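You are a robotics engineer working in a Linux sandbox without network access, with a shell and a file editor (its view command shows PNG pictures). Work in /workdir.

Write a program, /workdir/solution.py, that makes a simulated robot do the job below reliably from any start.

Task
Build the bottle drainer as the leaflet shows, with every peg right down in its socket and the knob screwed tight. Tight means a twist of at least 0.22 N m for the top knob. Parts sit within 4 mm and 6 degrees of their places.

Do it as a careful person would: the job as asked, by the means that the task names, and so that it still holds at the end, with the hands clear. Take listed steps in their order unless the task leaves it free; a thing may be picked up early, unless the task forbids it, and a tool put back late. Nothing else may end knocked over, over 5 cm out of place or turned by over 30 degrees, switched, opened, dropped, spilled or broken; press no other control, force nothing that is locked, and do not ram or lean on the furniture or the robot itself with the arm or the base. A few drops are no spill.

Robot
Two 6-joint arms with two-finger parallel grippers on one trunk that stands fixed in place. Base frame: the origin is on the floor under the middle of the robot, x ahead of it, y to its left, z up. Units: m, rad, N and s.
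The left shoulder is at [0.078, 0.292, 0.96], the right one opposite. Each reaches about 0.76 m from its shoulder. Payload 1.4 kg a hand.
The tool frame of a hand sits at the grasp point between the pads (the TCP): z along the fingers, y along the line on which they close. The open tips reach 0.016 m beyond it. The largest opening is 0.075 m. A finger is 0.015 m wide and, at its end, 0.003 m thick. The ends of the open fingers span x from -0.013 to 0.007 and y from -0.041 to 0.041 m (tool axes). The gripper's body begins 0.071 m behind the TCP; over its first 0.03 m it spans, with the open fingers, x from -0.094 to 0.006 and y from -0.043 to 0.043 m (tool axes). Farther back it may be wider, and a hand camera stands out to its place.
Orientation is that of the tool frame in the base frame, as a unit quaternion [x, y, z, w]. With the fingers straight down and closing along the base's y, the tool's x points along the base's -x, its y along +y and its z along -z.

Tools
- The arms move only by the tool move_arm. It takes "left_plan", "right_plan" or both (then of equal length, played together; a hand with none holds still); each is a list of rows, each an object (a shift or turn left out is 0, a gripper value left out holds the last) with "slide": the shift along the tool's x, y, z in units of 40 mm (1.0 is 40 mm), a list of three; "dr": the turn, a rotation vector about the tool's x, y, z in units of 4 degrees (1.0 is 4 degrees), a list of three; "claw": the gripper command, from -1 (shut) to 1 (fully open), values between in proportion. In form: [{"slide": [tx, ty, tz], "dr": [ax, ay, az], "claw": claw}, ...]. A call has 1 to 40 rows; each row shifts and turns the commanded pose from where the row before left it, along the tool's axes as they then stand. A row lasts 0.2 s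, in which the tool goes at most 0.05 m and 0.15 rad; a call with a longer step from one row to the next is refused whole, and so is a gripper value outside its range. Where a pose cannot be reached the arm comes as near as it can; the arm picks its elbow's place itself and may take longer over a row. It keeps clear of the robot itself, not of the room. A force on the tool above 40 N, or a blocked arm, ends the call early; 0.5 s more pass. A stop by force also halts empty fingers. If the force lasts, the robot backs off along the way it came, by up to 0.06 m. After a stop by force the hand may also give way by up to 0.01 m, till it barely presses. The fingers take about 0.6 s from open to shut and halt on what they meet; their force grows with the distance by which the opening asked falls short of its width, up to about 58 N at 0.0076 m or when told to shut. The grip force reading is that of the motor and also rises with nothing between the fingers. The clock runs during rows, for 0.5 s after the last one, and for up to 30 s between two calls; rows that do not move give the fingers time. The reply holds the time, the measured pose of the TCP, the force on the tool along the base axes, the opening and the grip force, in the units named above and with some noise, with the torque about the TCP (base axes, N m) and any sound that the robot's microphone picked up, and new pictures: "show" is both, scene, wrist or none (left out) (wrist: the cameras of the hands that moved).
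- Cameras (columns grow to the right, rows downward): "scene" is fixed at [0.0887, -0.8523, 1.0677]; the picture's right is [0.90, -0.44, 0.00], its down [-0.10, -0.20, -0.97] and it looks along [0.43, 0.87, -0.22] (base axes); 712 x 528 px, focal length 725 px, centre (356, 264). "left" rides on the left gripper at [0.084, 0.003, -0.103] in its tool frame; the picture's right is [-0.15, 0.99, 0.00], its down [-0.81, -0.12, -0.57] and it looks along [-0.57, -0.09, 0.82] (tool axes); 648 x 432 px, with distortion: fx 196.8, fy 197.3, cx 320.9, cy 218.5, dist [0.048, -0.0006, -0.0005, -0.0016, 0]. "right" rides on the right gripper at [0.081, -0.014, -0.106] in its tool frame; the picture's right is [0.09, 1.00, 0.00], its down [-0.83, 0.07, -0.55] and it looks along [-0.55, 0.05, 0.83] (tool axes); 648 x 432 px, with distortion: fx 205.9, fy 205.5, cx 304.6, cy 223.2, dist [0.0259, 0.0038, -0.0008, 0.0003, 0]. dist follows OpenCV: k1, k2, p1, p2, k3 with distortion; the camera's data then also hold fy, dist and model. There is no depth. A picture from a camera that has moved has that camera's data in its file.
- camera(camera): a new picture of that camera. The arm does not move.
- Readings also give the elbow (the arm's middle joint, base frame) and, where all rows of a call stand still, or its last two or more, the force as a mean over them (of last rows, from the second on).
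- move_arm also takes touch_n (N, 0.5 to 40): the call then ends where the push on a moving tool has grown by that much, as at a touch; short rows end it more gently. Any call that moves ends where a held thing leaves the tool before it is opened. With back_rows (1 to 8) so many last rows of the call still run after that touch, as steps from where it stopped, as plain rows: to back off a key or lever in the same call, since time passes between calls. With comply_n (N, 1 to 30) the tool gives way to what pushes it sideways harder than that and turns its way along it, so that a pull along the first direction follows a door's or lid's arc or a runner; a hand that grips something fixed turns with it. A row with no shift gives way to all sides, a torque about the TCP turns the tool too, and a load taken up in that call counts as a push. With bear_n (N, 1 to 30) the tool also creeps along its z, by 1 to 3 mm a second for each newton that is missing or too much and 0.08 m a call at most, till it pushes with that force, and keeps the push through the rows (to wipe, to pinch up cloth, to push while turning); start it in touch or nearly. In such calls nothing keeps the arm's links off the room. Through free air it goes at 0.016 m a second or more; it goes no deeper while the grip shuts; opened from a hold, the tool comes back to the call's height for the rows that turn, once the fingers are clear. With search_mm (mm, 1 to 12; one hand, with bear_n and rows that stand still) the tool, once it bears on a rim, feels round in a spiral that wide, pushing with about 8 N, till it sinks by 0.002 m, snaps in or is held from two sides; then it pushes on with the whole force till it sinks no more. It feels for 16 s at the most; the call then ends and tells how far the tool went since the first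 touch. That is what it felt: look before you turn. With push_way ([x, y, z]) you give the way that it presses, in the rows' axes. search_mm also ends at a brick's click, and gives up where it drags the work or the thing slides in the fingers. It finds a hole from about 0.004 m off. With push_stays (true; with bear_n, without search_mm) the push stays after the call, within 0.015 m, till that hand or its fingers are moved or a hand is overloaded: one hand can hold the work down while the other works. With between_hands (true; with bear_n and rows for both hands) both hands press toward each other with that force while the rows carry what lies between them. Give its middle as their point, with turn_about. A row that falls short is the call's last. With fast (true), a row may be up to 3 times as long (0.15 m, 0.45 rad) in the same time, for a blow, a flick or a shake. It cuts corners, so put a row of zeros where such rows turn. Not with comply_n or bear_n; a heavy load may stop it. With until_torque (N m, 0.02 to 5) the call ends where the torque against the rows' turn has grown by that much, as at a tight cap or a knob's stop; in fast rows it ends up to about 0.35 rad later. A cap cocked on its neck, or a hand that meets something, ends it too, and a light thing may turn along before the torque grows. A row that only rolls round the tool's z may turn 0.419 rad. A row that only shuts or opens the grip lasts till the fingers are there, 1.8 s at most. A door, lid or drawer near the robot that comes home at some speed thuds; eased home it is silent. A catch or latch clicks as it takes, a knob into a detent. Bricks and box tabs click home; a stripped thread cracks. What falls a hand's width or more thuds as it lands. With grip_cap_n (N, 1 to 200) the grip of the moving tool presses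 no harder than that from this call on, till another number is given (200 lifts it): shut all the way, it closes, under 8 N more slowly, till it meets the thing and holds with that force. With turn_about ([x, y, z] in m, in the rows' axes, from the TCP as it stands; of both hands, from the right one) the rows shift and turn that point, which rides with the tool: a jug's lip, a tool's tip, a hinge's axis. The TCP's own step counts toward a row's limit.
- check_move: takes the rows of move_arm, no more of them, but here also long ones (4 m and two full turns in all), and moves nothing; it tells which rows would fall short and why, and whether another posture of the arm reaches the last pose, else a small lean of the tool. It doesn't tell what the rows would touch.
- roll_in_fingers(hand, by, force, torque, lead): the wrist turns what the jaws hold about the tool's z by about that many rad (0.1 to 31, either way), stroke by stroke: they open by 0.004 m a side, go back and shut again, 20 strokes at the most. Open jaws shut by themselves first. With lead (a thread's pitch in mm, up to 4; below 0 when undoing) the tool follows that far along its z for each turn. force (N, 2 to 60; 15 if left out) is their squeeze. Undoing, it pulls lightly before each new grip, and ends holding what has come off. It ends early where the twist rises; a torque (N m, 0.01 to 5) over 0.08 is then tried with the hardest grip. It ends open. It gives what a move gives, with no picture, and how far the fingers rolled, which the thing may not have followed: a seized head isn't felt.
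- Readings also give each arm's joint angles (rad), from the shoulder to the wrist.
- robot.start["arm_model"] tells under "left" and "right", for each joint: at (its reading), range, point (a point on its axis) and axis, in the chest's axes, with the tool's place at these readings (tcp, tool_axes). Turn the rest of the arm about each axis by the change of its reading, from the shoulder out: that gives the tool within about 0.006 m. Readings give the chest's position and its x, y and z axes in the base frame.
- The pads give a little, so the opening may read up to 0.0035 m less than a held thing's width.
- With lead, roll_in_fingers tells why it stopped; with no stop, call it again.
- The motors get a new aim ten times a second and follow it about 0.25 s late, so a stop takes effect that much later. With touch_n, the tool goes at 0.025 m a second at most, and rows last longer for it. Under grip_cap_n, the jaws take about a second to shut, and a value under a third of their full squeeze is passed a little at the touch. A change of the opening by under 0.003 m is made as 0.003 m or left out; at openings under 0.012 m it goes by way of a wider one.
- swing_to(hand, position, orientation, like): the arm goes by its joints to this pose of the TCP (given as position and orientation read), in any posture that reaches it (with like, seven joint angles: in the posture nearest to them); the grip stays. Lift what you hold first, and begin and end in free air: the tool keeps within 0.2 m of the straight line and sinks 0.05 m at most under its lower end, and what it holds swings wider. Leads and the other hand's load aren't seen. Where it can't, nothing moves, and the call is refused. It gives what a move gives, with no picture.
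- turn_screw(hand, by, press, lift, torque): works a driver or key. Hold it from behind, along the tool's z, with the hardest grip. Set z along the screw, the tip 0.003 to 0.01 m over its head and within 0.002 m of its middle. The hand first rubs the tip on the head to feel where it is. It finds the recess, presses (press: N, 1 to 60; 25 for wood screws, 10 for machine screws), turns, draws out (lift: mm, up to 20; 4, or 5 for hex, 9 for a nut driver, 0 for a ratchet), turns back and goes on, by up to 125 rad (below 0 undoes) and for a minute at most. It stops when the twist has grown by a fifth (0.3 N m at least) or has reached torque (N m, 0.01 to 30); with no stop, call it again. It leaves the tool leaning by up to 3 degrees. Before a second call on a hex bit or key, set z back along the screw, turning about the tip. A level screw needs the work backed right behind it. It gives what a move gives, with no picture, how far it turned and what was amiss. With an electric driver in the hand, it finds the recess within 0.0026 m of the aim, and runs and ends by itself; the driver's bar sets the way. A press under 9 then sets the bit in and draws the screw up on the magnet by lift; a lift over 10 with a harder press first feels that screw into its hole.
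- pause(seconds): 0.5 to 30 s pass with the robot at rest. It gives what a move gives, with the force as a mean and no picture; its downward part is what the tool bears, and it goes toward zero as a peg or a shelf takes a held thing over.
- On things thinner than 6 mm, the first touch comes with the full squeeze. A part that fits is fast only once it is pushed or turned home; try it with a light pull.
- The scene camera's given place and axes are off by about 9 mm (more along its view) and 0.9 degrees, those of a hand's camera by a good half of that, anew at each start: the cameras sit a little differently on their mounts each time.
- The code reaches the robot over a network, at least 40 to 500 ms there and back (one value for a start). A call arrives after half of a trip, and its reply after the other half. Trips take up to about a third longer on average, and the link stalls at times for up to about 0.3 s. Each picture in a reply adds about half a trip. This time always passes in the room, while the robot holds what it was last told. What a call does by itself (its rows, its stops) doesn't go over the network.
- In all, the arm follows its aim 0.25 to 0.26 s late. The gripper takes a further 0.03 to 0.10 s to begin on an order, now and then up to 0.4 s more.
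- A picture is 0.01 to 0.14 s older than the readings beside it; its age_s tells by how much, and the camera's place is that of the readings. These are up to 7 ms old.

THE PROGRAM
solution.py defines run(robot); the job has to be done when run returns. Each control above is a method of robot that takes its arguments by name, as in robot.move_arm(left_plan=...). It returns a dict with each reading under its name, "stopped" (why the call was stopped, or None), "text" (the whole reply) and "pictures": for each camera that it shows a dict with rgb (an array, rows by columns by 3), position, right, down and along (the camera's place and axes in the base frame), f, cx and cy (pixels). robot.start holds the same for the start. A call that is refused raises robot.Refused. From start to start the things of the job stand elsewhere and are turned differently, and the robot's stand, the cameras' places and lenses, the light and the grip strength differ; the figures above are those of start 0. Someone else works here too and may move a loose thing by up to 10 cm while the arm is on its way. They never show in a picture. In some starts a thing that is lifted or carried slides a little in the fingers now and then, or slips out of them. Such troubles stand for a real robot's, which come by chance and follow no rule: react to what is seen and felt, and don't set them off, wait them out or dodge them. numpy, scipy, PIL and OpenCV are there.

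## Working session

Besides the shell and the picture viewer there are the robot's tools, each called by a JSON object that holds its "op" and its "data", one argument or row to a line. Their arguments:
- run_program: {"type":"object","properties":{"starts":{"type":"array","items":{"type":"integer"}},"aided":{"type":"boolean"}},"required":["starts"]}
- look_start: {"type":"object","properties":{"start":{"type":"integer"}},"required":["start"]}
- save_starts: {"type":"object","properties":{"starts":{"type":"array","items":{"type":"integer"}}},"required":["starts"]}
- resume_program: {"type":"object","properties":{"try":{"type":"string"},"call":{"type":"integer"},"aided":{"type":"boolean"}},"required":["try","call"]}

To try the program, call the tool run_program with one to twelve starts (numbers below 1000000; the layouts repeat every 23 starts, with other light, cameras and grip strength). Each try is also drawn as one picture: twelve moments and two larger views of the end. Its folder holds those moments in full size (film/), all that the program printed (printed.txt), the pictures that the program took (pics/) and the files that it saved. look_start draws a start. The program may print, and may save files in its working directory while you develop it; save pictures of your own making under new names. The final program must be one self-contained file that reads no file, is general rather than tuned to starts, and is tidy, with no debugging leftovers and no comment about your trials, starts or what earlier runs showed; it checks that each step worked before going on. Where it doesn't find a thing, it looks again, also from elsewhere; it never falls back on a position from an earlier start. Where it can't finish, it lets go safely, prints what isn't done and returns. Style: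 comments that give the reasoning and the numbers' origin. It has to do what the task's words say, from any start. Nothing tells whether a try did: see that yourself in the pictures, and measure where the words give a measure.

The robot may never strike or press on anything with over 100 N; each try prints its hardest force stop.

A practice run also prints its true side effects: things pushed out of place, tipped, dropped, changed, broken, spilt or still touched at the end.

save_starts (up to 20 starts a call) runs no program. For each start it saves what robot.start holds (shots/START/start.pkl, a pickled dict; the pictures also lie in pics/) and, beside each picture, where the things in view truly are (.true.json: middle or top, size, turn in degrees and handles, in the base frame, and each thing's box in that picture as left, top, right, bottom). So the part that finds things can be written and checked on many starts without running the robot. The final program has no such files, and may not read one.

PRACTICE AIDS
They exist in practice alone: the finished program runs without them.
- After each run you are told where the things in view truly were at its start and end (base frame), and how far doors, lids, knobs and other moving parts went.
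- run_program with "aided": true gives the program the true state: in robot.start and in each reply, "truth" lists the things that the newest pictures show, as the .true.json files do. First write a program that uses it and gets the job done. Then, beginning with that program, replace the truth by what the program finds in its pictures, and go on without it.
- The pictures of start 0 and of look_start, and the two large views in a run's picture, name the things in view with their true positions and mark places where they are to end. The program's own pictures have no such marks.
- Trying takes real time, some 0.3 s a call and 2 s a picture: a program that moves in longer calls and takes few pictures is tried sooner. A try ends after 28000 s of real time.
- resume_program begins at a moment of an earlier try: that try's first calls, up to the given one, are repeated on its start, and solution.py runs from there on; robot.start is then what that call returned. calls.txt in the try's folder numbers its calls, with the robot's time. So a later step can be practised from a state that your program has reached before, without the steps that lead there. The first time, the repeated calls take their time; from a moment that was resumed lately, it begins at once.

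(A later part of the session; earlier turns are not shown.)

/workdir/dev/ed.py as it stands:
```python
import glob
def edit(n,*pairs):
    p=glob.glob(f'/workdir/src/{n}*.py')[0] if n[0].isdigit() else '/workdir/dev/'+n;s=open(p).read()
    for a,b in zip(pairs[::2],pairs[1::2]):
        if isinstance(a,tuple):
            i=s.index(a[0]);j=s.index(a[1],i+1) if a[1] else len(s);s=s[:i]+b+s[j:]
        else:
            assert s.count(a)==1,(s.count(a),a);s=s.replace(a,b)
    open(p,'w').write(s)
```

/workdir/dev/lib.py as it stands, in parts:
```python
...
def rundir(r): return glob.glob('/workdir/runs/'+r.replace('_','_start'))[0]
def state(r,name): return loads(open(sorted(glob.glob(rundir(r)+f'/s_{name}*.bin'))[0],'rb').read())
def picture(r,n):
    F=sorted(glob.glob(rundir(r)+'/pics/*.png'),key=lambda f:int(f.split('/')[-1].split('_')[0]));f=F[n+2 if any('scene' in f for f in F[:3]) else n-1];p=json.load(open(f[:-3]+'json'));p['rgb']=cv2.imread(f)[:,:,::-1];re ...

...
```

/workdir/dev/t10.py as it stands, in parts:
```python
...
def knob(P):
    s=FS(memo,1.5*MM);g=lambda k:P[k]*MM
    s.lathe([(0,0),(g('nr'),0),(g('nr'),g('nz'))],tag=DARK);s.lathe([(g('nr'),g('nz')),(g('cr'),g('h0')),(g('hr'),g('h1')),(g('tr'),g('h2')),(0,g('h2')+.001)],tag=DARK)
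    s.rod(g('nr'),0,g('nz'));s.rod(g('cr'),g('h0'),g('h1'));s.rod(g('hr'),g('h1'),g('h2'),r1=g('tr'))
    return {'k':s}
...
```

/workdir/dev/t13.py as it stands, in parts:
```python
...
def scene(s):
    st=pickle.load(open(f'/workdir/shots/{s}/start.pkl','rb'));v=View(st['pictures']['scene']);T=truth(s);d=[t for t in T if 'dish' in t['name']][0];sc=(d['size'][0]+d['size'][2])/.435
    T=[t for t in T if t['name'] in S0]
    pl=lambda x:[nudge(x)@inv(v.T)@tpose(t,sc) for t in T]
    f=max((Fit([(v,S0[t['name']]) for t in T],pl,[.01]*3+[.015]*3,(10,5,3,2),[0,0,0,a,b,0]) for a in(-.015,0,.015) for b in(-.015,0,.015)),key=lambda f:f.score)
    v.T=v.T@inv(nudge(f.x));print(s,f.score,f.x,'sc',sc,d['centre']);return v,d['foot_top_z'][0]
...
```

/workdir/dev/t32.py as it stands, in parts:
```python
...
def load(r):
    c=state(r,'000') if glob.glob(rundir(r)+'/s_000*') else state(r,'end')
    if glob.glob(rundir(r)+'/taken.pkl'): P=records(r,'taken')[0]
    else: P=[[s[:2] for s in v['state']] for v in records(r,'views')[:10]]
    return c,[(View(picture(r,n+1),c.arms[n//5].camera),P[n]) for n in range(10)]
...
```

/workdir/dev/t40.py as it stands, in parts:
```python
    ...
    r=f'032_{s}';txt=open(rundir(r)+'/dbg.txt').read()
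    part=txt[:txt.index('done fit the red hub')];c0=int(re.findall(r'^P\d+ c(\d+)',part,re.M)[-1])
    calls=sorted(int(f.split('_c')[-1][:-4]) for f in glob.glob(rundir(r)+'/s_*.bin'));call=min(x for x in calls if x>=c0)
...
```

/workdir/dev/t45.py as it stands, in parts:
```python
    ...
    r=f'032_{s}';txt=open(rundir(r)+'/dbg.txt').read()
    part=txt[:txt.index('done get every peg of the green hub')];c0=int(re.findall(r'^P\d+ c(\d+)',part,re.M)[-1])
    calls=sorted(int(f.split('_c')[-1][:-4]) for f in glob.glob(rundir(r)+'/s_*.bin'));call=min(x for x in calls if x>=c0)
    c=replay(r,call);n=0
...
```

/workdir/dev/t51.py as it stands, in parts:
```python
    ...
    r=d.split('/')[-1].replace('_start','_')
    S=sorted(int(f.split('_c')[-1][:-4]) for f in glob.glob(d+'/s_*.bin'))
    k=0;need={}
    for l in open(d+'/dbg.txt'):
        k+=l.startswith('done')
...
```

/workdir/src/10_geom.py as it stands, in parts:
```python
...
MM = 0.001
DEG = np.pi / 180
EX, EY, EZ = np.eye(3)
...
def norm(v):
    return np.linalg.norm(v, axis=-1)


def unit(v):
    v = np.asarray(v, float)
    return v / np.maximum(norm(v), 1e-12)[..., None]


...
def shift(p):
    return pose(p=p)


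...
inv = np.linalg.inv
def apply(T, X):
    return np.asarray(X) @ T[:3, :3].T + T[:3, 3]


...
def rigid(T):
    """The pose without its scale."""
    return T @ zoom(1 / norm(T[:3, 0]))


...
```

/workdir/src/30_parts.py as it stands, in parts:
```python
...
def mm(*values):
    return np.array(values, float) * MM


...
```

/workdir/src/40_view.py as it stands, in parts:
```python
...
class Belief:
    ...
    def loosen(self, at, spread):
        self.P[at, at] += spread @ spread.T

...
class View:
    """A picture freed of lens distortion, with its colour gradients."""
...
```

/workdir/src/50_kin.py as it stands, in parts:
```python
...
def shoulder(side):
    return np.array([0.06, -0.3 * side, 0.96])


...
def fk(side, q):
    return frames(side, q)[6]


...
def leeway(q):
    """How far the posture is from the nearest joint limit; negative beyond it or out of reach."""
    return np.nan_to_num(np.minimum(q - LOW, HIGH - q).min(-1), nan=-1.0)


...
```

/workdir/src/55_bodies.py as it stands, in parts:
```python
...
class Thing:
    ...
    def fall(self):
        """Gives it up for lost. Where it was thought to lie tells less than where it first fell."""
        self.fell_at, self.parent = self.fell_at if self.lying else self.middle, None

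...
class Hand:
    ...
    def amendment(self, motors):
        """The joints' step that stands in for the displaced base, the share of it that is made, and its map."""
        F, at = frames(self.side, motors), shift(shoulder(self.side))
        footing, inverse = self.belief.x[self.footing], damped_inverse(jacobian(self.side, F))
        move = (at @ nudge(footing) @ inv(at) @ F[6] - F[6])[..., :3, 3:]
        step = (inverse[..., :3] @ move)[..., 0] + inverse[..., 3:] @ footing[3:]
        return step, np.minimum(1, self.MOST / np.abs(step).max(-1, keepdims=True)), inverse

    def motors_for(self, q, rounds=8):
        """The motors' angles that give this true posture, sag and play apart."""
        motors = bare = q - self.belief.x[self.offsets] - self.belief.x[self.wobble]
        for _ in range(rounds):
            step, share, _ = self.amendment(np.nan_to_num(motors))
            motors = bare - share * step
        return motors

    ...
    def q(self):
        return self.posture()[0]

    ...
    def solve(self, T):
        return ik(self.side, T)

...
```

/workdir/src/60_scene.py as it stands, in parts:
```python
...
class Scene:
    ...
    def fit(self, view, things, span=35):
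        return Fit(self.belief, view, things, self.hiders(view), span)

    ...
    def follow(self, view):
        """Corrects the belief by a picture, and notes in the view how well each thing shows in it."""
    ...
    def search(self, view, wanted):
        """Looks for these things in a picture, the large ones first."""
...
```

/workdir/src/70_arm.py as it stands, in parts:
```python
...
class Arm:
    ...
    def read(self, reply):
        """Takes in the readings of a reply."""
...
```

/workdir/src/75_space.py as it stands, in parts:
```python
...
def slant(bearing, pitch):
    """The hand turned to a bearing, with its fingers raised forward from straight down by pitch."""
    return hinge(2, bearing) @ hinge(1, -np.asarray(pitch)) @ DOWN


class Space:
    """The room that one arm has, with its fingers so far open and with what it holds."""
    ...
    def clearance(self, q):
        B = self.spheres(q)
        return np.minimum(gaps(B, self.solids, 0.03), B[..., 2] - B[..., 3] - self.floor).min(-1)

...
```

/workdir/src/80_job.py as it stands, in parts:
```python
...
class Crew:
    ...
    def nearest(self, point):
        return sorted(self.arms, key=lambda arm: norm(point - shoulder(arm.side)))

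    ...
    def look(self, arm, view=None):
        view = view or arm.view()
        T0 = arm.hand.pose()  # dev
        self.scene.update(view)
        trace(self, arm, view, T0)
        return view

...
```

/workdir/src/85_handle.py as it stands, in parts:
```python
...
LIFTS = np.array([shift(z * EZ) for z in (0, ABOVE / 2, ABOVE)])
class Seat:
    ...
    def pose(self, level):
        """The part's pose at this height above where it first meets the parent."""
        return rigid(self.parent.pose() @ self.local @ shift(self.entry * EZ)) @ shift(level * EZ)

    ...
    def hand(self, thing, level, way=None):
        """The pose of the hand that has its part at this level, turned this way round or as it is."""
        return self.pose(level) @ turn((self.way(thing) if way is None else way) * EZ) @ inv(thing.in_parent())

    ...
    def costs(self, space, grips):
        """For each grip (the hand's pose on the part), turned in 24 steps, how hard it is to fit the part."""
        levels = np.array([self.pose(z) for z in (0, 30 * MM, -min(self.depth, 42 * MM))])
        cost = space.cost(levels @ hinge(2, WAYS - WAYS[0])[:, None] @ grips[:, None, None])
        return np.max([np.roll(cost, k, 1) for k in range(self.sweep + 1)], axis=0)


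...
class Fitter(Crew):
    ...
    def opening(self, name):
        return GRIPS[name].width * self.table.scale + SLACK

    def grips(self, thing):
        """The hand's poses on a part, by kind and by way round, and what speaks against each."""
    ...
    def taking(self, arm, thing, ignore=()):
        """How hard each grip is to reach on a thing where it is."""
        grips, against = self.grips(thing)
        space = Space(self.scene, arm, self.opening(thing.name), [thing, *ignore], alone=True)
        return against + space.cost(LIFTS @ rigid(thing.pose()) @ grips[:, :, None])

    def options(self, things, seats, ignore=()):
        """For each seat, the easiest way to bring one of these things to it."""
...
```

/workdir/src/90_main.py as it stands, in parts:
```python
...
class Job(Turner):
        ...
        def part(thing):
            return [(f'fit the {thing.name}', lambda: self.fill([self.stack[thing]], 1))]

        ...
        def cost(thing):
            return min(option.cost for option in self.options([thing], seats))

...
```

```bash
cd /workdir/dev; cat > t59.py <<'E'
from lib import *
import re
for d in sorted(glob.glob('/workdir/runs/03[1-9]*'),key=lambda d:int(d.split('start')[1])%23):
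    r=d.split('/')[-1].replace('_start','_');s=int(r.split('_')[1])
    if s%23 not in (7,9,10,12,15,16,18,21,22): continue
    try: txt=open(d+'/dbg.txt').read()
    except: continue
    if 'done fit the red hub' not in txt: continue
    c0=int(re.search(r'\nP\d+ c(\d+)',txt.split('done fit the red hub')[1])[1])
    S=sorted(int(f.split('_c')[-1][:-4]) for f in glob.glob(d+'/s_*.bin'))
    if not S: continue
    try: c=state(r,'%03d'%max(x for x in S if x<c0))
    except Exception as e: print(r,'E',e);continue
    k=c.scene.knob;arm=c.nearest(k.pose()[:3,3])[0];out=unit((k.pose()[:3,3]-shoulder(arm.side))*[1,1,0]);L=k.local;o=[]
    R=norm((k.pose()[:3,3]-shoulder(arm.side))[:2])
    for m in (0,1,2,3,4,6,8,12):
        k.local=shift(m*MM*out)@L;o.append(c.options([k],[c.stack[k]])[0].cost)
    B=c.scene.belief;h=arm.hand
    print(s%23,r,round(R*1e3,1),round(c.table.height,3),np.round(o,1),(B.x[h.footing][[0,2,4]]*1e3).round(1),(B.x[h.offsets][[0,2,3]]*1e3).round(),txt.count('TROUBLE fit the knob'),flush=True)
E
OMP_NUM_THREADS=1 python t59.py; grep -h "TROUBLE fit the knob" ../runs/03[1-9]*/dbg.txt | sed 's/ P .*//' | sort | uniq -c
```

```text
7 033_76 630.4 0.715 [5.1 5.1 5.1 5.1 5.1 5.1 5.1 5.1] [  7.8  -0.6 -29.7] [69. 10. 17.] 0
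7 039_122 632.4 0.715 [3.5 3.5 3.5 3.5 3.5 3.5 3.5 3.5] [  9.2  -0.4 -29.4] [19.  9. 18.] 1
7 031_53 632.6 0.715 [8.1 8.1 8.1 8.1 8.1 8.1 8.1 8.1] [  9.1  -0.4 -27.5] [26.  9. 18.] 1
9 037_55 478.8 0.73 [4.6 4.6 4.6 4.6 4.6 4.6 4.6 4.6] [-19.7   1.9 -16.7] [ 16.  -6. -76.] 0
9 032_55 478.3 0.73 [10.8 10.8 10.8 10.8 10.8 10.8 10.8 10.8] [-19.6   2.2 -15.9] [ 15.  -3. -79.] 0
9 039_124 478.7 0.73 [3.6 3.6 3.6 3.6 3.6 3.6 3.6 3.6] [-19.5   2.3 -16.3] [ 18.  -5. -76.] 0
10 039_125 708.1 0.721 [8.9 inf inf inf inf inf inf inf] [ -7.6   0.9 -12.4] [-54.  -2. -36.] 12
10 032_56 707.9 0.721 [8.8 inf inf inf inf inf inf inf] [ -7.7   1.3 -12.9] [  2.  -0. -37.] 1
12 039_104 684.4 0.731 [5.1 5.1 5.2 5.2 5.2 5.3 5.5 5.9] [  4.9  -0.1 -31.9] [25. 10.  6.] 1
12 032_58 654.8 0.73 [inf inf inf inf inf inf inf inf] [  3.8  -0.1 -29.9] [57. 10.  7.] 0
12 039_127 655.6 0.73 [7.7 7.7 7.7 7.7 7.7 7.7 7.7 7.7] [  4.1   0.1 -31.5] [14. 10.  5.] 0
12 037_12 657.2 0.73 [5.5 5.5 5.5 5.5 5.5 5.6 5.6 5.6] [  4.    0.7 -31.3] [30.  9.  6.] 0
15 032_61 566.3 0.731 [inf inf inf inf inf inf inf inf] [ -0.7   0.2 -14.3] [-4. -2. -2.] 0
15 039_130 566.2 0.729 [10.9 10.9 10.9 10.9 10.9 10.9 10.9 10.9] [ -0.8  -0.1 -14.7] [-19.  -4.  -1.] 0
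16 032_62 519.7 0.726 [3.4 3.4 3.4 3.4 3.4 3.4 3.4 3.4] [ 19.8  -1.3 -10.6] [64.  1. 71.] 12
16 033_62 516.8 0.727 [3.6 3.6 3.6 3.6 3.6 3.6 3.6 3.6] [18.8 -1.1 -9.9] [79.  1. 71.] 1
18 037_41 437.9 0.72 [2.  2.  2.  1.9 1.9 1.9 1.9 1.9] [ -7.9   3.2 -18.6] [-18.  10. -46.] 0
18 031_41 438.1 0.719 [3.2 3.2 3.2 3.1 3.1 3.1 3.1 3.1] [ -8.1   2.7 -18.4] [-19.   9. -45.] 1
18 033_87 438.6 0.719 [4.2 4.2 4.2 4.2 4.2 4.2 4.2 4.2] [ -7.6   2.9 -17.5] [ -5.   7. -43.] 0
21 037_113 523.6 0.721 [6.5 6.5 6.5 6.5 6.5 6.5 6.5 6.5] [ 19.7  -1.9 -12. ] [113.  -1.  83.] 0
21 032_67 526.1 0.721 [5.5 5.5 5.5 5.5 5.5 5.5 5.5 5.5] [ 20.   -2.3 -12.4] [56. -0. 83.] 0
21 037_67 523.3 0.72 [4.5 4.5 4.5 4.5 4.5 4.5 4.5 4.5] [ 18.8  -2.5 -12.4] [115.  -0.  81.] 0
22 033_68 650.1 0.718 [7. 7. 7. 7. 7. 7. 7. 7.] [ 12.8  -2.2 -20.6] [10.  3. 49.] 0
22 032_68 650.9 0.718 [6.2 6.2 6.2 6.2 6.2 6.2 6.2 6.2] [ 13.8  -2.3 -21.6] [-20.   3.  49.] 0
      9 TROUBLE fit the knob no hand can bring the knob to its seat
      1 TROUBLE fit the knob the fingers did not get hold of the knob
      9 TROUBLE fit the knob the knob can't be found
      7 TROUBLE fit the knob the knob has not caught the thread
      1 TROUBLE fit the knob the knob is not in its seat
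      6 TROUBLE fit the knob the knob is not where it was
     14 TROUBLE fit the knob the knob may have slid in the fingers
      1 TROUBLE fit the knob the knob slipped out of the fingers
```

```bash
cd /workdir/dev; cat > t60.py <<'E'
from lib import *
c=state('039_125','315');k=c.scene.knob;arm=c.arms[1];h=arm.hand
G,ag=c.grips(k);T=rigid(k.pose())@G;q=h.solve(T)
P=list(itertools.product(range(15,71,5),(0,9,14)))
tk=c.taking(arm,k)
sp=Space(c.scene,arm,c.opening('knob'),[k],alone=True);fit=c.stack[k].costs(sp,G[:,0]).min(1)
for i,p in enumerate(P):
    lw=h.leeway(q[i]);j=lw.argmax()
    if lw[j]>-1: print(p,q[i,j],h.motors_for(q[i,j]-h.sag,2),lw[j].round(3),tk[i].min().round(1),fit[i].round(1))
print(k.pose()[:3,3],c.table.scale)
E
OMP_NUM_THREADS=1 python t60.py; grep -n "def knob" -A22 ../src/30_parts.py; grep -n "def hand_shape" -A25 ../src/30_parts.py;  grep -vE "cand " ../runs/032_start56/dbg.txt | sed -n '/^done fit the red hub/,/^done fit the knob/p' | cut -c1-190 | head -50; ls ../runs | grep -E "start(10|33|56|79|102|125)$"
```

```text
(55, 9) [-0.045  1.494  0.538  0.151  1.533 -0.026] [-0.016  1.564  0.387  0.255  1.541 -0.047] -0.033 inf 0.4
(55, 14) [-0.045  1.442  0.634  0.107  1.532 -0.027] [-0.024  1.514  0.483  0.21   1.54  -0.047] 0.063 8.5 0.4
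(60, 0) [-0.045  1.48   0.653 -0.038  1.53  -0.023] [-0.026  1.552  0.502  0.067  1.538 -0.044] 0.082 inf 0.6
(60, 9) [-0.045  1.407  0.787 -0.099  1.53  -0.023] [-0.044  1.484  0.636  0.005  1.537 -0.045] 0.216 inf 0.4
(60, 14) [-0.046  1.373  0.849 -0.127  1.529 -0.024] [-0.044  1.44   0.718 -0.032  1.536 -0.045] 0.298 inf 0.4
(65, 0) [-0.046  1.434  0.823 -0.249  1.528 -0.02 ] [-0.044  1.504  0.684 -0.15   1.535 -0.041] 0.264 inf 0.6
(65, 9) [-0.046  1.376  0.93  -0.298  1.527 -0.02 ] [-0.045  1.434  0.817 -0.213  1.534 -0.041] 0.397 inf 0.4
(65, 14) [-0.047  1.348  0.983 -0.322  1.527 -0.02 ] [-0.045  1.4    0.879 -0.242  1.534 -0.042] 0.459 inf 0.4
(70, 0) [-0.046  1.423  0.928 -0.43   1.525 -0.016] [-0.045  1.479  0.814 -0.343  1.532 -0.037] 0.394 inf 0.6
(70, 9) [-0.047  1.373  1.023 -0.476  1.525 -0.017] [-0.046  1.422  0.926 -0.397  1.531 -0.038] 0.506 inf 0.5
(70, 14) [-0.048  1.348  1.072 -0.499  1.524 -0.017] [-0.046  1.393  0.981 -0.424  1.531 -0.038] 0.561 inf 0.4
[ 0.768 -0.326  0.72 ] 1.0590109616560224
71:def knob_shape():
72-    s = Shape(1.5 * MM)
73-    s.lathe(mm((0, 0), (12.6, 0), (12.6, 11.9)), tag=DARK)
74-    s.lathe(mm((12.6, 11.9), (17.5, 15.8), (17.5, 29.6), (12.3, 33.5), (0, 33.5)), tag=DARK)
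75-    s.rod(*mm(12.6, 0, 13))
76-    s.rod(*mm(12.6, 11.9, 15.8), r1=17.5 * MM)
77-    s.rod(*mm(17.5, 15.8, 29.6))
78-    s.beads(mm(0, 0, 12), mm(0, 0, 22), 18 * MM)
79-    return s
80-
81-
82-def peg_shape():
83-    s = Shape(2 * MM)
84-    s.lathe(mm((0, 0), (5.15, 0), (6.5, 2.25), (6.5, 112.75), (5.15, 115), (0, 115)), tag=SMOOTH)
85-    s.rod(*mm(6.5, 1, 114))
86-    s.beads(mm(0, 0, 4), mm(0, 0, 111), 7.5 * MM)
87-    return s
88-
89-
90-def rack_shape():
91-    s = Shape(4 * MM)
92-    corners = mm((45, 65, 0), (-45, 65, 0), (-45, -65, 0), (45, -65, 0))
93-    faces, up = (EY, -EX, -EY, EX), RACK_TOP * EZ
130:def hand_shape(gap_mm):
131-    """The hand's solids, which block its camera's view, and beads that fill it."""
132-    s, half = Shape(), gap_mm / 2
133-    z, thickness, back = (15, -12, -27, -42, -52, -64), (2.3, 7.2, 13.4, 19.5, 23, 23), (-7, -26, -36.5, -58, -94, -94)
134-    for side in (-1, 1):
135-        for k in range(4):
136-            s.solid([mm(x, side * (half + u), z[i]) for i in (k, k + 1)
137-                     for x in (6.4, back[i]) for u in (0, thickness[i])])
138-        for level in (13, 8, 2, -5, -13, -23, -34, -46, -58):
139-            r = max(2, np.interp(-level, np.negative(z), thickness) / 2 + 0.5)
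140-            rear = np.interp(-level, np.negative(z), back)
141-            y = side * (half + r - 0.7)
142-            s.beads(mm(6.4 - 0.7 * r, y, level), mm(rear + 0.7 * r, y, level), r * MM, 6 * MM)
143-    width = max(48, half + 24)
144-    s.box(mm(-94, -width, -80), mm(6.4, width, -52))
145-    s.box(mm(-80, -36, -200), mm(-8, 36, -80))
146-    for x in (-10, -33, -56, -79):
147-        s.beads(mm(x, -36, -76), mm(x, 36, -76), 19 * MM)
148-    s.beads(mm(-44, 0, -105), mm(-44, 0, -166), 35 * MM)
149-    return s
150-
151-
done fit the red hub 634.3
   costs [np.float64(8.8)] ('right', 55)
   better place [0. 0. 0. 0.]
LAG 1 -0.048 1.426 0.489 0.293 1.538 -0.045 -1.0 1.0 -1.0 1.0 -1.0 -1.0 -1.4 17.3 -4.5 4.6 -2.5 -6.5 0.0504 -2.0 27.1 -21.6 11.0 -5.5 -4.9 0.6 0.8 -0.8 -0.5 -0.8 -1.0 0.0 -7.9 -8.2 -2.9 -11.
P65 c320 t643 right confirm<grasp<take [ 1.  13.8  1.1] kno 0.61/89 z 0.7205 s 1.059
LAG 1 -0.063 1.476 0.568 0.175 1.543 -0.047 -1.0 1.0 1.0 -1.0 0.0 -0.0 -4.2 34.2 -25.8 -0.3 3.4 -5.7 0.0504 -1.8 22.8 5.0 -9.1 3.0 0.9 0.3 0.8 -0.8 -1.1 -0.5 -1.1 0.0 -8.6 -8.9 -2.4 -12.2 0.
P66 c322 t645 right confirm<close_in<grasp [-1.3 -1.5 -0.6] kno 0.76/67 z 0.7212 s 1.059
   at grasp [ 4.4 -2.8 -1.9]
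LAG 1 -0.059 1.46 0.562 0.193 1.543 -0.047 1.0 -1.0 -1.0 1.0 -0.0 0.0 6.2 -12.9 -42.8 23.7 3.2 -2.4 0.0504 5.0 -13.4 -25.6 13.1 2.6 0.4 0.9 0.4 -0.8 -1.2 -0.8 -1.1 0.0 -11.7 -7.8 -4.5 -12.2 
LAG 1 -0.059 1.47 0.56 0.161 1.543 -0.045 0.0 1.0 -0.0 -1.0 0.0 0.0 5.1 48.0 -55.6 23.4 2.7 -0.4 0.0504 1.5 29.3 -20.9 -0.6 2.8 0.4 1.1 0.5 -0.5 -1.3 -0.7 -1.0 0.0 -16.0 -5.1 -5.6 -12.0 0.0 
P67 c325 t648 right confirm<close_in<grasp [0.2 0.  0. ] kno 0.72/75 z 0.7212 s 1.059
   at grasp [-6.5 -2.5 -2.4]
LAG 1 -0.056 1.451 0.556 0.197 1.543 -0.045 1.0 -1.0 -1.0 1.0 -0.0 0.0 4.5 -4.4 -40.2 22.7 1.9 -4.0 0.0504 5.4 -8.2 -40.3 22.0 2.9 0.4 1.4 0.6 -0.6 -1.4 -0.2 -1.0 0.0 -16.3 -4.9 -4.8 -12.0 0
LAG 1 -0.056 1.465 0.567 0.156 1.543 -0.045 -0.0 1.0 1.0 -1.0 0.0 -0.0 2.8 54.4 -62.5 28.1 1.6 -6.7 0.0504 1.4 34.5 -21.2 4.7 2.7 0.1 1.4 0.5 -0.8 -1.5 -0.0 -0.9 0.0 -14.6 -6.1 -4.2 -12.3 0.
P68 c328 t651 right confirm<close_in<grasp [-0.1  0.  -0. ] kno 0.72/77 z 0.7212 s 1.059
   at grasp [-8.8 -1.2 -3. ]
LAG 1 -0.057 1.451 0.572 0.185 1.541 -0.047 -0.0 -1.0 1.0 1.0 -1.0 -0.0 5.3 -1.4 -59.0 36.7 2.1 -5.7 0.0504 1.4 -2.8 -31.2 27.0 -5.2 -0.2 1.8 0.4 -0.9 -1.8 0.3 -0.7 0.0 -15.2 -5.9 -4.1 -12.5
LAG 1 -0.058 1.473 0.562 0.168 1.543 -0.049 -0.0 1.0 -1.0 -1.0 1.0 -1.0 6.0 48.4 -62.3 21.4 9.4 1.7 0.0504 1.7 41.3 -54.7 13.0 11.3 -6.4 2.0 0.5 -0.6 -2.2 0.1 -1.0 0.0 -18.0 -3.8 -6.1 -12.8 
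P69 c331 t654 right confirm<close_in<grasp [0.8 0.7 0.1] kno 0.75/71 z 0.7215 s 1.059
   at grasp [-2.  -1.4 -1.4]
   shut 0.0353 0.0354
LAG 1 -0.055 1.389 0.557 0.234 1.545 -0.047 0.0 -1.0 -0.0 1.0 0.0 0.0 4.4 -10.3 -29.0 9.8 7.3 -1.2 0.0353 2.0 -3.5 -48.8 24.0 3.2 1.3 2.1 0.8 -0.7 -0.7 0.1 -1.5 0.0 -16.7 -3.5 -3.9 -12.3 -0.
P70 c334 t658 right watch<lift<fetch [-0.1  0.1  0. ] kno 0.68/61 z 0.7214 s 1.059
   in hand [24.4  0.1 26.9] [-0.816 -0.004 -0.578] x [ -0.1   0.1   1.1 -50.6 -28.5 -30. ] gap 0.0353
   second try 1 False [41.267  0.627] [48.261  0.73 ]
LAG 1 0.304 0.201 1.744 0.483 0.911 -0.609 1.0 -1.0 1.0 1.0 -1.0 -1.0 6.5 -10.8 5.3 -2.6 -7.9 -2.3 0.0353 5.0 -9.0 0.6 0.8 -7.8 -4.1 2.0 0.9 -0.8 -0.9 -0.2 -1.5 0.0 -16.6 -3.8 -4.3 -12.3 -0.
P71 c336 t665 right watch<enter<fill [-0.4 -0.4 -0. ] dis 0.70/187 red 0.73/161 kno 0.60/61 rac 0.76/39 peg 0.80/7 z 0.7213 s 1.059
   in hand [24.   0.2 27.4] [-0.806 -0.007 -0.591] x [ -0.4   0.2   1.6 -77.4 -45.5 -45.4] gap 0.0353
   second try 1 False [41.663  0.63 ] [43.149  0.651]
   at 30 [ 0.5  1.9 30.8]
LAG 1 0.314 0.206 1.802 0.412 0.942 -0.583 1.0 0.0 1.0 -1.0 1.0 1.0 7.7 10.9 17.1 -26.0 15.2 10.1 0.0353 5.4 4.1 1.8 -16.8 7.8 8.4 1.8 1.0 -1.1 -0.7 0.1 -1.5 0.0 -17.7 -3.5 -4.1 -13.5 -0.0 0
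P72 c338 t668 right watch<enter<fill [0.  0.1 0. ] dis 0.69/271 red 0.71/243 kno 0.50/64 rac 0.78/15 peg 0.89/10 z 0.7213 s 1.059
   in hand [23.6  0.3 28. ] [-0.796 -0.011 -0.605] x [  -0.8    0.3    2.2 -118.9  -62.4  -71. ] gap 0.0353
   second try 1 True [39.91   0.602] [37.941  0.54 ]
TROUBLE fit the knob the knob may have slid in the fingers P 72 c 338 watch<enter<fill<<lambda><persist
LAG 1 0.315 0.19 1.749 0.487 0.949 -0.583 0.0 -1.0 -1.0 1.0 1.0 -0.0 6.7 -9.6 -9.4 -8.8 9.4 10.5 0.0353 2.1 -10.5 -11.6 -2.5 9.5 2.9 1.4 0.9 -1.7 -1.2 -0.1 -2.1 0.0 -20.3 -2.5 -2.9 -9.6 -0.0
LAG 1 0.883 0.117 2.032 0.422 1.571 -0.007 1.0 0.0 1.0 -1.0 1.0 1.0 4.9 19.6 1.0 -19.8 14.1 6.7 0.0353 3.3 6.5 4.2 -17.0 9.2 7.0 1.5 1.2 -1.9 -0.9 0.0 -2.1 0.0 -20.6 -2.7 -3.2 -10.0 -0.0 0.3
LAG -1 0.952 -0.732 2.43 0.494 1.59 0.052 1.0 -1.0 1.0 -1.0 1.0 1.0 3.2 12.6 11.7 -34.0 0.3 3.5 0.0487 2.1 8.8 6.5 -23.6 5.9 6.1 1.9 -2.3 -0.6 -0.3 1.6 0.7 0.0 -5.3 -8.9 -12.7 -9.6 -0.0 0.0
P73 c342 t681 left cross_check<fill<<lambda> [ 0.  -0.2  0.1] dis 0.57/511 gre 0.55/261 red 0.50/153 spa 0.74/24 kno 0.52/38 rac 0.66/69 peg 0.56/33 peg 0.84/30 peg 0.61/31 peg 0.46/13 peg 0
   likeliest knob [8, 8, 8, 9, 9, 9, 8]
   crossed 0.52 39 [-1.5 -0.   5. ] [ 0.2  1.9 -0.2]
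P74 c343 t681 right cross_check<fill<<lambda> [0.5 0.4 0.3] dis 0.71/525 gre 0.69/251 red 0.70/196 spa 0.81/24 kno 0.61/59 rac 0.75/208 peg 0.72/72 peg 0.70/82 peg 0.86/36 z 0.7213 s 1.059
   in hand [22.7  0.6 31.3] [-0.814 -0.019 -0.58 ] x [  -5.7    0.4    8.5   -6.4 -160.7   10.5] gap 0.0353
LAG -1 -0.678 -0.211 1.838 1.091 1.558 0.026 -1.0 1.0 -1.0 1.0 -1.0 -1.0 4.9 5.6 -3.4 3.7 -1.8 5.1 0.0487 9.8 8.8 -6.1 7.7 -1.7 6.7 1.9 -2.8 -1.1 -0.8 1.9 -0.5 0.0 -7.9 -5.0 -14.8 -8.0 -0.0 
LAG 1 0.304 0.169 1.791 0.447 0.955 -0.579 -1.0 1.0 -1.0 1.0 -1.0 -1.0 -2.0 13.4 -16.3 0.6 -13.9 -8.3 0.0353 -0.5 16.6 -11.4 -5.0 -5.4 -2.2 1.6 1.4 -1.9 -1.2 -0.7 -2.1 0.0 -20.7 -3.6 -0.7 -1
P75 c346 t694 right watch<enter<fill [-0.2 -0.1  0. ] dis 0.71/219 red 0.72/188 kno 0.56/60 rac 0.74/30 peg 0.95/13 z 0.7213 s 1.059
   in hand [22.7  0.5 31.3] [-0.812 -0.022 -0.583] x [  -5.7    0.4    8.5   -6.7 -164.    13.1] gap 0.0353
   at 30 [ 1.2  0.6 27.7]
LAG 1 0.303 0.187 1.841 0.38 0.946 -0.585 0.0 1.0 1.0 -1.0 -1.0 -1.0 2.2 10.1 13.0 -20.5 -5.9 -8.2 0.0353 2.7 15.9 5.2 -20.2 -7.1 -3.3 1.4 1.2 -1.6 -1.0 -0.7 -1.3 0.0 -19.8 -4.8 -0.8 -13.7 0
P76 c348 t696 right watch<enter<fill [0.  0.6 0.2] dis 0.69/306 red 0.69/280 kno 0.54/60 rac 0.51/5 peg 0.97/9 z 0.7213 s 1.059
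005_start10
021_start10
023_start10
024_start10
025_start10
026_start10
027_start56
032_start56
034_start102
039_start125
```

```bash
cd /workdir/dev; cat > t61.py <<'E'
from lib import *
for r,n in (('039_125','313'),('032_56','318')):
  c=state(r,n);k=c.scene.knob;arm=c.arms[1];h=arm.hand
  sp=Space(c.scene,arm,c.opening('knob'),[k],alone=True);print(arm.camera.mount[:3,3])
  for hh in (24,27):
   for p in (55,56,57,58,59,60):
    o=[]
    for s in (0,9,14):
        T=shift(k.pose()[:3,3]+hh*MM*c.table.scale*EZ)@slant(-0.04,p*DEG)@shift(-s*MM*EZ);q=h.solve(T)
        o.append((float(h.leeway(q).round(2)),float((sp.clearance(np.nan_to_num(q))*1e3).round(1)),float(sp.cost((LIFTS@T)[None])[0].round(1))))
    print(hh,p,o)
import json
for f in sorted(glob.glob('/workdir/shots/*/start.pkl'))[:46]:
    s=pickle.load(open(f,'rb'));o=[]
    for n,side in (('left',-1),('right',1)):
        T=fk(side,np.delete(s[n+'_joint angles'],2));o+=list(apply(inv(T),np.array(s['pictures'][n]['position']))*1e3)
    print(f.split('/')[-2],np.round(o),end='; ')
E
ls ../runs/032_start56/*.bin ../runs/039_start125/*.bin | grep _3; OMP_NUM_THREADS=1 python t61.py
```

```text
../runs/032_start56/s_318_c318.bin
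../runs/032_start56/s_338_c338.bin
../runs/032_start56/s_357_c357.bin
../runs/039_start125/s_313_c313.bin
../runs/039_start125/s_315_c315.bin
../runs/039_start125/s_319_c319.bin
../runs/039_start125/s_323_c323.bin
[ 0.079 -0.009 -0.104]
24 55 [(-1.0, 30.0, inf), (-0.03, 6.8, inf), (0.07, 9.7, 4.1)]
24 56 [(-0.04, -1.0, inf), (0.04, 4.1, inf), (0.12, 6.9, 3.2)]
24 57 [(-0.09, -3.6, inf), (0.09, 1.3, 7.7), (0.17, 4.0, 3.4)]
24 58 [(-0.02, -6.2, inf), (0.14, -1.4, inf), (0.21, 1.2, 6.1)]
24 59 [(0.04, -8.8, inf), (0.18, -4.2, inf), (0.26, -1.6, inf)]
24 60 [(0.09, -11.4, inf), (0.22, -6.9, inf), (0.3, -4.4, inf)]
27 55 [(-1.0, 30.0, inf), (-0.02, 10.0, inf), (0.07, 12.9, 3.8)]
27 56 [(-0.03, 2.2, inf), (0.04, 7.2, inf), (0.12, 10.0, 2.7)]
27 57 [(-0.09, -0.4, inf), (0.1, 4.5, 4.4), (0.17, 7.2, 2.4)]
27 58 [(-0.01, -3.0, inf), (0.14, 1.8, 5.9), (0.21, 4.4, 2.7)]
27 59 [(0.04, -5.6, inf), (0.19, -1.0, inf), (0.26, 1.6, 5.0)]
27 60 [(0.09, -8.2, inf), (0.23, -3.7, inf), (0.31, -1.2, inf)]
[ 0.076 -0.009 -0.1  ]
24 55 [(-1.0, 30.0, inf), (-0.02, 6.8, inf), (0.07, 9.7, 4.0)]
24 56 [(-0.03, -0.9, inf), (0.04, 4.1, inf), (0.12, 6.9, 3.2)]
24 57 [(-0.09, -3.4, inf), (0.1, 1.5, 7.3), (0.17, 4.2, 3.3)]
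24 58 [(-0.02, -5.9, inf), (0.14, -1.1, inf), (0.22, 1.5, 5.4)]
24 59 [(0.04, -8.4, inf), (0.19, -3.7, inf), (0.27, -1.2, inf)]
24 60 [(0.09, -10.9, inf), (0.24, -6.4, inf), (0.31, -3.9, inf)]
27 55 [(-1.0, 30.0, inf), (-0.02, 10.0, inf), (0.07, 12.8, 3.7)]
27 56 [(-0.02, 2.3, inf), (0.05, 7.3, inf), (0.13, 10.1, 2.7)]
27 57 [(-0.08, -0.2, inf), (0.1, 4.7, 4.3), (0.17, 7.4, 2.3)]
27 58 [(-0.01, -2.7, inf), (0.15, 2.1, 5.4), (0.23, 4.7, 2.5)]
27 59 [(0.05, -5.2, inf), (0.19, -0.6, inf), (0.28, 2.0, 4.3)]
27 60 [(0.09, -7.7, inf), (0.24, -3.2, inf), (0.32, -0.7, inf)]
0 [  85.    1. -104.   81.  -14. -106.]; 1 [  81.    9. -104.   80.   -4. -101.]; 10 [  82.   13. -102.   85.  -14. -106.]; 11 [  84.    8. -103.   88.   -2. -105.]; 12 [  85.   10. -103.   80.  -14. -105.]; 13 [  84.    9. -105.   83.   -5. -102.]; 14 [  81.   12. -101.   80.  -13. -106.]; 15 [  83.   11. -106.   77.   -2. -101.]; 16 [  79.    8. -100.   86.  -15. -102.]; 17 [  79.    2. -103.   82.   -5. -101.]; 18 [  86.    9. -105.   83.  -14. -103.]; 19 [  84.    6. -102.   84.  -12. -104.]; 2 [  78.   10. -104.   84.   -6. -103.]; 20 [  81.   10. -102.   81.   -4. -102.]; 21 [  77.   11. -101.   84.  -11. -102.]; 22 [  80.    7. -102.   76.   -6. -100.]; 23 [  89.    7. -106.   75.   -9. -100.]; 24 [  84.    4. -101.   81.   -6. -106.]; 25 [  89.    2. -107.   80.   -3. -101.]; 26 [  82.    7. -106.   84.   -3. -101.]; 27 [  79.    5. -103.   76.   -2. -100.]; 28 [  80.    4. -106.   84.  -11. -101.]; 29 [  81.    9. -104.   88.   -7. -105.]; 3 [  83.    6. -106.   84.  -10. -101.]; 30 [  88.   12. -106.   88.   -4. -104.]; 31 [  79.   14. -101.   81.  -15. -105.]; 32 [  85.    6. -105.   85.  -13. -104.]; 33 [  79.    5. -105.   83.  -12. -101.]; 34 [  81.    3. -104.   82.   -7. -100.]; 35 [  78.    7.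 -104.   80.  -10. -103.]; 36 [  82.    7. -104.   86.   -9. -101.]; 37 [  85.    3. -107.   87.  -15. -104.]; 38 [  86.   10. -106.   75.  -15. -101.]; 39 [  82.    4. -101.   82.   -7. -104.]; 4 [  84.    4. -106.   85.   -7. -102.]; 41 [  79.    4. -102.   85.  -12. -104.]; 42 [  81.    6. -101.   76.  -13. -102.]; 46 [  77.    9. -103.   82.   -4. -103.]; 47 [  84.    3. -106.   86.   -5. -105.]; 48 [  87.    8. -105.   86.  -11. -105.]; 49 [  79.    8. -104.   80.   -8. -100.]; 5 [  85.    7. -103.   84.   -9. -103.]; 50 [  78.    4. -102.   83.   -9. -104.]; 51 [  87.   11. -107.   84.  -15. -103.]; 52 [  82.   10. -103.   85.   -3. -104.]; 53 [  81.    1. -104.   84.   -5. -101.]; 
```

```bash
cd /workdir/dev; rm -rf src_bak11; cp -r ../src src_bak11; cat > e46.py <<'E'
from ed import edit
edit('55','''        self.belief.loosen(self.wobble, np.diag(6 * self.WOBBLE))
''','''        """Allows for an uncommon error; at full stretch, the share of the amendment is in doubt as well."""
        step, share, _ = self.amendment(self.motors)
        unsure = 0.25 * min(1, np.abs(step).max() / self.MOST) ** 4 * step[0] * np.eye(6)[0]
        self.belief.loosen(self.wobble, np.diag(np.hypot(6 * self.WOBBLE, unsure)))
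''')
edit('60','''    def follow(self, view):''','''    def follow(self, view, span=35):''',
'''            fit = self.fit(view, things)
''','''            fit = self.fit(view, things, span)
''',
'''    def fit(self, view, things, span=35):''','''    def fit(self, view, things, span):''',
'''things, loosen):''','''things, loosen, span=35):''',
'''        loosen()
        self.follow(view)''','''        loosen()
        self.follow(view, span)''',
'''view.camera.hand.loosen)''','''view.camera.hand.loosen, 90)''')
edit('85',('            # Holding a broad part','            against = ((pitch'),'''            # Holding a broad part with only the fingers' ends gains some reach. So does each degree
            # of pitch, 2 mm, till at 55 to 60 degrees the camera comes down to the table by a low part.
            pitches = [*range(least, most + 1, 5), *((53, 54, 56, 57, 58) if height < 30 * MM else ())]
            pitch, short = np.array(list(itertools.product(
                pitches, mm(0, 9, 14, 16) if width > 20 * MM else (0,)))).T[..., None]
''')
edit('90','''            if thing.lying:     # something else may have been taken for it
                thing.fall()
''','''            if thing.lying:     # something else may have been taken for it
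                thing.fall()
            thing.lost = thing.parent is self.table     # it is looked at anew before the next try
''')
E
python e46.py; grep -n "\.fit(" ../src/*.py | cut -c1-170; grep -n "lost" ../src/*.py | cut -c1-170; cat > t62.py <<'E'
from lib import *
import lib
lib.log=lambda k,*a:k<2 and 'LAG' not in a[0] and print(*a)
for n,p in (('315',64),('319',66)):
    c=state('039_125',n);c.scene.knob.lost=False;a=c.arms[1];h=a.hand;T0=h.pose()
    v=View(picture('039_125',p-0),a.camera) if 0 else None
    import glob
    F=sorted(glob.glob(rundir('039_125')+'/pics/*.png'),key=lambda f:int(f.split('/')[-1].split('_')[0]))
    f=F[len(F)-1-(68-p)];P=json.load(open(f[:-3]+'json'));P['rgb']=cv2.imread(f)[:,:,::-1]
    print(f,P['position'],a.camera.pose()[:3,3])
    c.look(a,View(P,a.camera));print((h.pose()-T0)[:3,3]*1e3,c.scene.knob.pose()[:3,3],h.belief.x[h.offsets]*1e3,h.amendment(h.motors)[:2])
    k=c.scene.knob;out=unit((k.pose()[:3,3]-shoulder(1))*[1,1,0]);L=k.local;o=[];t=time.time()
    for m in (0,1,2,3,4,6,8,12):
        k.local=shift(m*MM*out)@L;o.append(c.options([k],[c.stack[k]])[0].cost)
    print(np.round(o,1),(time.time()-t)/8)
E
OMP_NUM_THREADS=1 python t62.py
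```

```text
../src/60_scene.py:107:            fit = self.fit(view, things, span)
../src/60_scene.py:117:            fit = self.fit(view, left_out, 0)
../src/60_scene.py:142:            fit = self.fit(view, self.group(thing), span)
../src/60_scene.py:275:            fit = self.fit(view, group, span=12 if thing is self.dish else 8)
../src/60_scene.py:349:        fit = self.fit(view, [thing], 6)
../src/60_scene.py:360:            self.fit(view, [rod], 15)
../src/55_bodies.py:44:        self.lost = False       # a picture has shown that it isn't where it is believed to be
../src/55_bodies.py:58:        """Gives it up for lost. Where it was thought to lie tells less than where it first fell."""
../src/60_scene.py:75:        return self.belief.save(), [(t.parent, t.local, t.lost) for t in self.things]
../src/60_scene.py:80:            thing.parent, thing.local, thing.lost = state
../src/60_scene.py:83:        return thing.base is not None and not self.root(thing).lost
../src/60_scene.py:225:                thing.lost = not self.shows(view, thing, 0.3)
../src/60_scene.py:227:                           or t in standing and (t.lost or self.shows(view, t) is False)])
../src/60_scene.py:287:            thing.lost = False
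../src/85_handle.py:160:        if not there and not moved and (thing.lying or thing.parent in self.scene.racks and not thing.parent.lost):
../src/90_main.py:125:            thing.lost = thing.parent is self.table     # it is looked at anew before the next try
/workdir/runs/039_start125/pics/358_right.png [0.6259, -0.3353, 0.7933] [ 0.629 -0.34   0.796]
   second try 19 True [58.252  0.576] [3. 0.]
P1 c0 t0 right  [0.9 9.3 2.5] kno 0.58/101 z 0.7207 s 1.059
[ 1.567  9.247 -2.12 ] [ 0.768 -0.326  0.72 ] [-56.875  -2.971  -1.88  -35.548  -9.283  19.728] (array([ 0.055, -0.114,  0.203, -0.101,  0.002,  0.002]), array([0.74]))
[ 8.   8.4  8.7  9.   9.4 10.5 12.9  inf] 0.31561627984046936
/workdir/runs/039_start125/pics/363_right.png [0.6271, -0.326, 0.794] [ 0.63  -0.329  0.797]
   second try 19 True [56.451  0.55 ] [3. 0.]
P2 c0 t0 right  [ 1.4 13.1  2.3] kno 0.55/102 z 0.7208 s 1.059
[ 1.015 13.104 -2.348] [ 0.768 -0.325  0.72 ] [-55.807  -3.208  -1.596 -35.811  -9.255  19.67 ] (array([ 0.055, -0.115,  0.205, -0.102,  0.002,  0.002]), array([0.73]))
[ 8.   8.4  8.7  9.   9.4 10.5 12.9  inf] 0.3132416605949402
```

```bash
cd /workdir && ls && ls src dev | head -150 && wc -l src/*.py && cat dev/e46.py
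```

```text
dev
old
pics
runs
shots
solution.py
src
start0
dev:
P.pkl
a.jpg
a.txt
a1.jpg
a2.jpg
b.txt
base0.py
build.py
c1.py
cam_014_1.pkl
cam_014_3.pkl
cam_014_4.pkl
cam_014_5.pkl
cam_014_6.pkl
cam_014_7.pkl
col.pkl
dbg.py
e.py
e1.py
e2.py
e3.py
e40.py
e41.py
e42.py
e43.py
e44.py
e45.py
e46.py
ed.py
faults.py
final_v1.py
final_v2.py
g1.py
g2.py
g3.py
g4.py
g5.py
k1.py
k2.py
k3.py
k4.py
k5.py
k6.py
k7.py
k8.py
k9.py
kin.py
kinfit.py
knobviews.pkl
lay.py
ld.py
leaf.png
lib.py
lint.py
m.py
m0.jpg
m1.jpg
m2.jpg
m3.jpg
mkf.py
models0.py
mv.py
o0.txt
o001.jpg
o002.jpg
o1.txt
o2.txt
plan0.py
poses.pkl
poses2.pkl
poses3.pkl
r1.py
shoves.pkl
shp.py
spacerviews.pkl
src_bak1
src_bak10
src_bak11
src_bak2
src_bak3
src_bak4
src_bak5
src_bak6
src_bak7
src_bak8
src_bak9
sum.py
t1.py
t10.py
t11.py
t12.py
t13.py
t14.py
t15.py
t16.py
t17.py
t18.py
t19.py
t2.py
t20.py
t21.py
t22.py
t23.py
t24.py
t3.py
t30.py
t31.py
t32.py
t33.py
t34.py
t35.py
t4.py
t40.py
t41.py
t42.py
t43.py
t44.py
t45.py
t46.py
t47.py
t48.py
t49.py
t5.py
t50.py
t51.py
t52.py
t53.py
t54.py
t55.py
t56.py
t57.py
t58.py
t59.py
t6.py
t60.py
t61.py
t62.py
t7.py
t8.py
t9.py
v.sh
views.pkl
x1.py
x10.py
x11.py
x12.py
x2.py
x3.py
x4.py
   118 src/10_geom.py
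   136 src/20_shape.py
   151 src/30_parts.py
   218 src/40_view.py
   146 src/50_kin.py
   256 src/55_bodies.py
   364 src/60_scene.py
   169 src/70_arm.py
   117 src/75_space.py
   145 src/80_job.py
   361 src/85_handle.py
   215 src/88_turn.py
   263 src/90_main.py
  2659 total
from ed import edit
edit('55','''        self.belief.loosen(self.wobble, np.diag(6 * self.WOBBLE))
''','''        """Allows for an uncommon error; at full stretch, the share of the amendment is in doubt as well."""
        step, share, _ = self.amendment(self.motors)
        unsure = 0.25 * min(1, np.abs(step).max() / self.MOST) ** 4 * step[0] * np.eye(6)[0]
        self.belief.loosen(self.wobble, np.diag(np.hypot(6 * self.WOBBLE, unsure)))
''')
edit('60','''    def follow(self, view):''','''    def follow(self, view, span=35):''',
'''            fit = self.fit(view, things)
''','''            fit = self.fit(view, things, span)
''',
'''    def fit(self, view, things, span=35):''','''    def fit(self, view, things, span):''',
'''things, loosen):''','''things, loosen, span=35):''',
'''        loosen()
        self.follow(view)''','''        loosen()
        self.follow(view, span)''',
'''view.camera.hand.loosen)''','''view.camera.hand.loosen, 90)''')
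edit('85',('            # Holding a broad part','            against = ((pitch'),'''            # Holding a broad part with only the fingers' ends gains some reach. So does each degree
            # of pitch, 2 mm, till at 55 to 60 degrees the camera comes down to the table by a low part.
            pitches = [*range(least, most + 1, 5), *((53, 54, 56, 57, 58) if height < 30 * MM else ())]
            pitch, short = np.array(list(itertools.product(
                pitches, mm(0, 9, 14, 16) if width > 20 * MM else (0,)))).T[..., None]
''')
edit('90','''            if thing.lying:     # something else may have been taken for it
                thing.fall()
''','''            if thing.lying:     # something else may have been taken for it
                thing.fall()
            thing.lost = thing.parent is self.table     # it is looked at anew before the next try
''')
```

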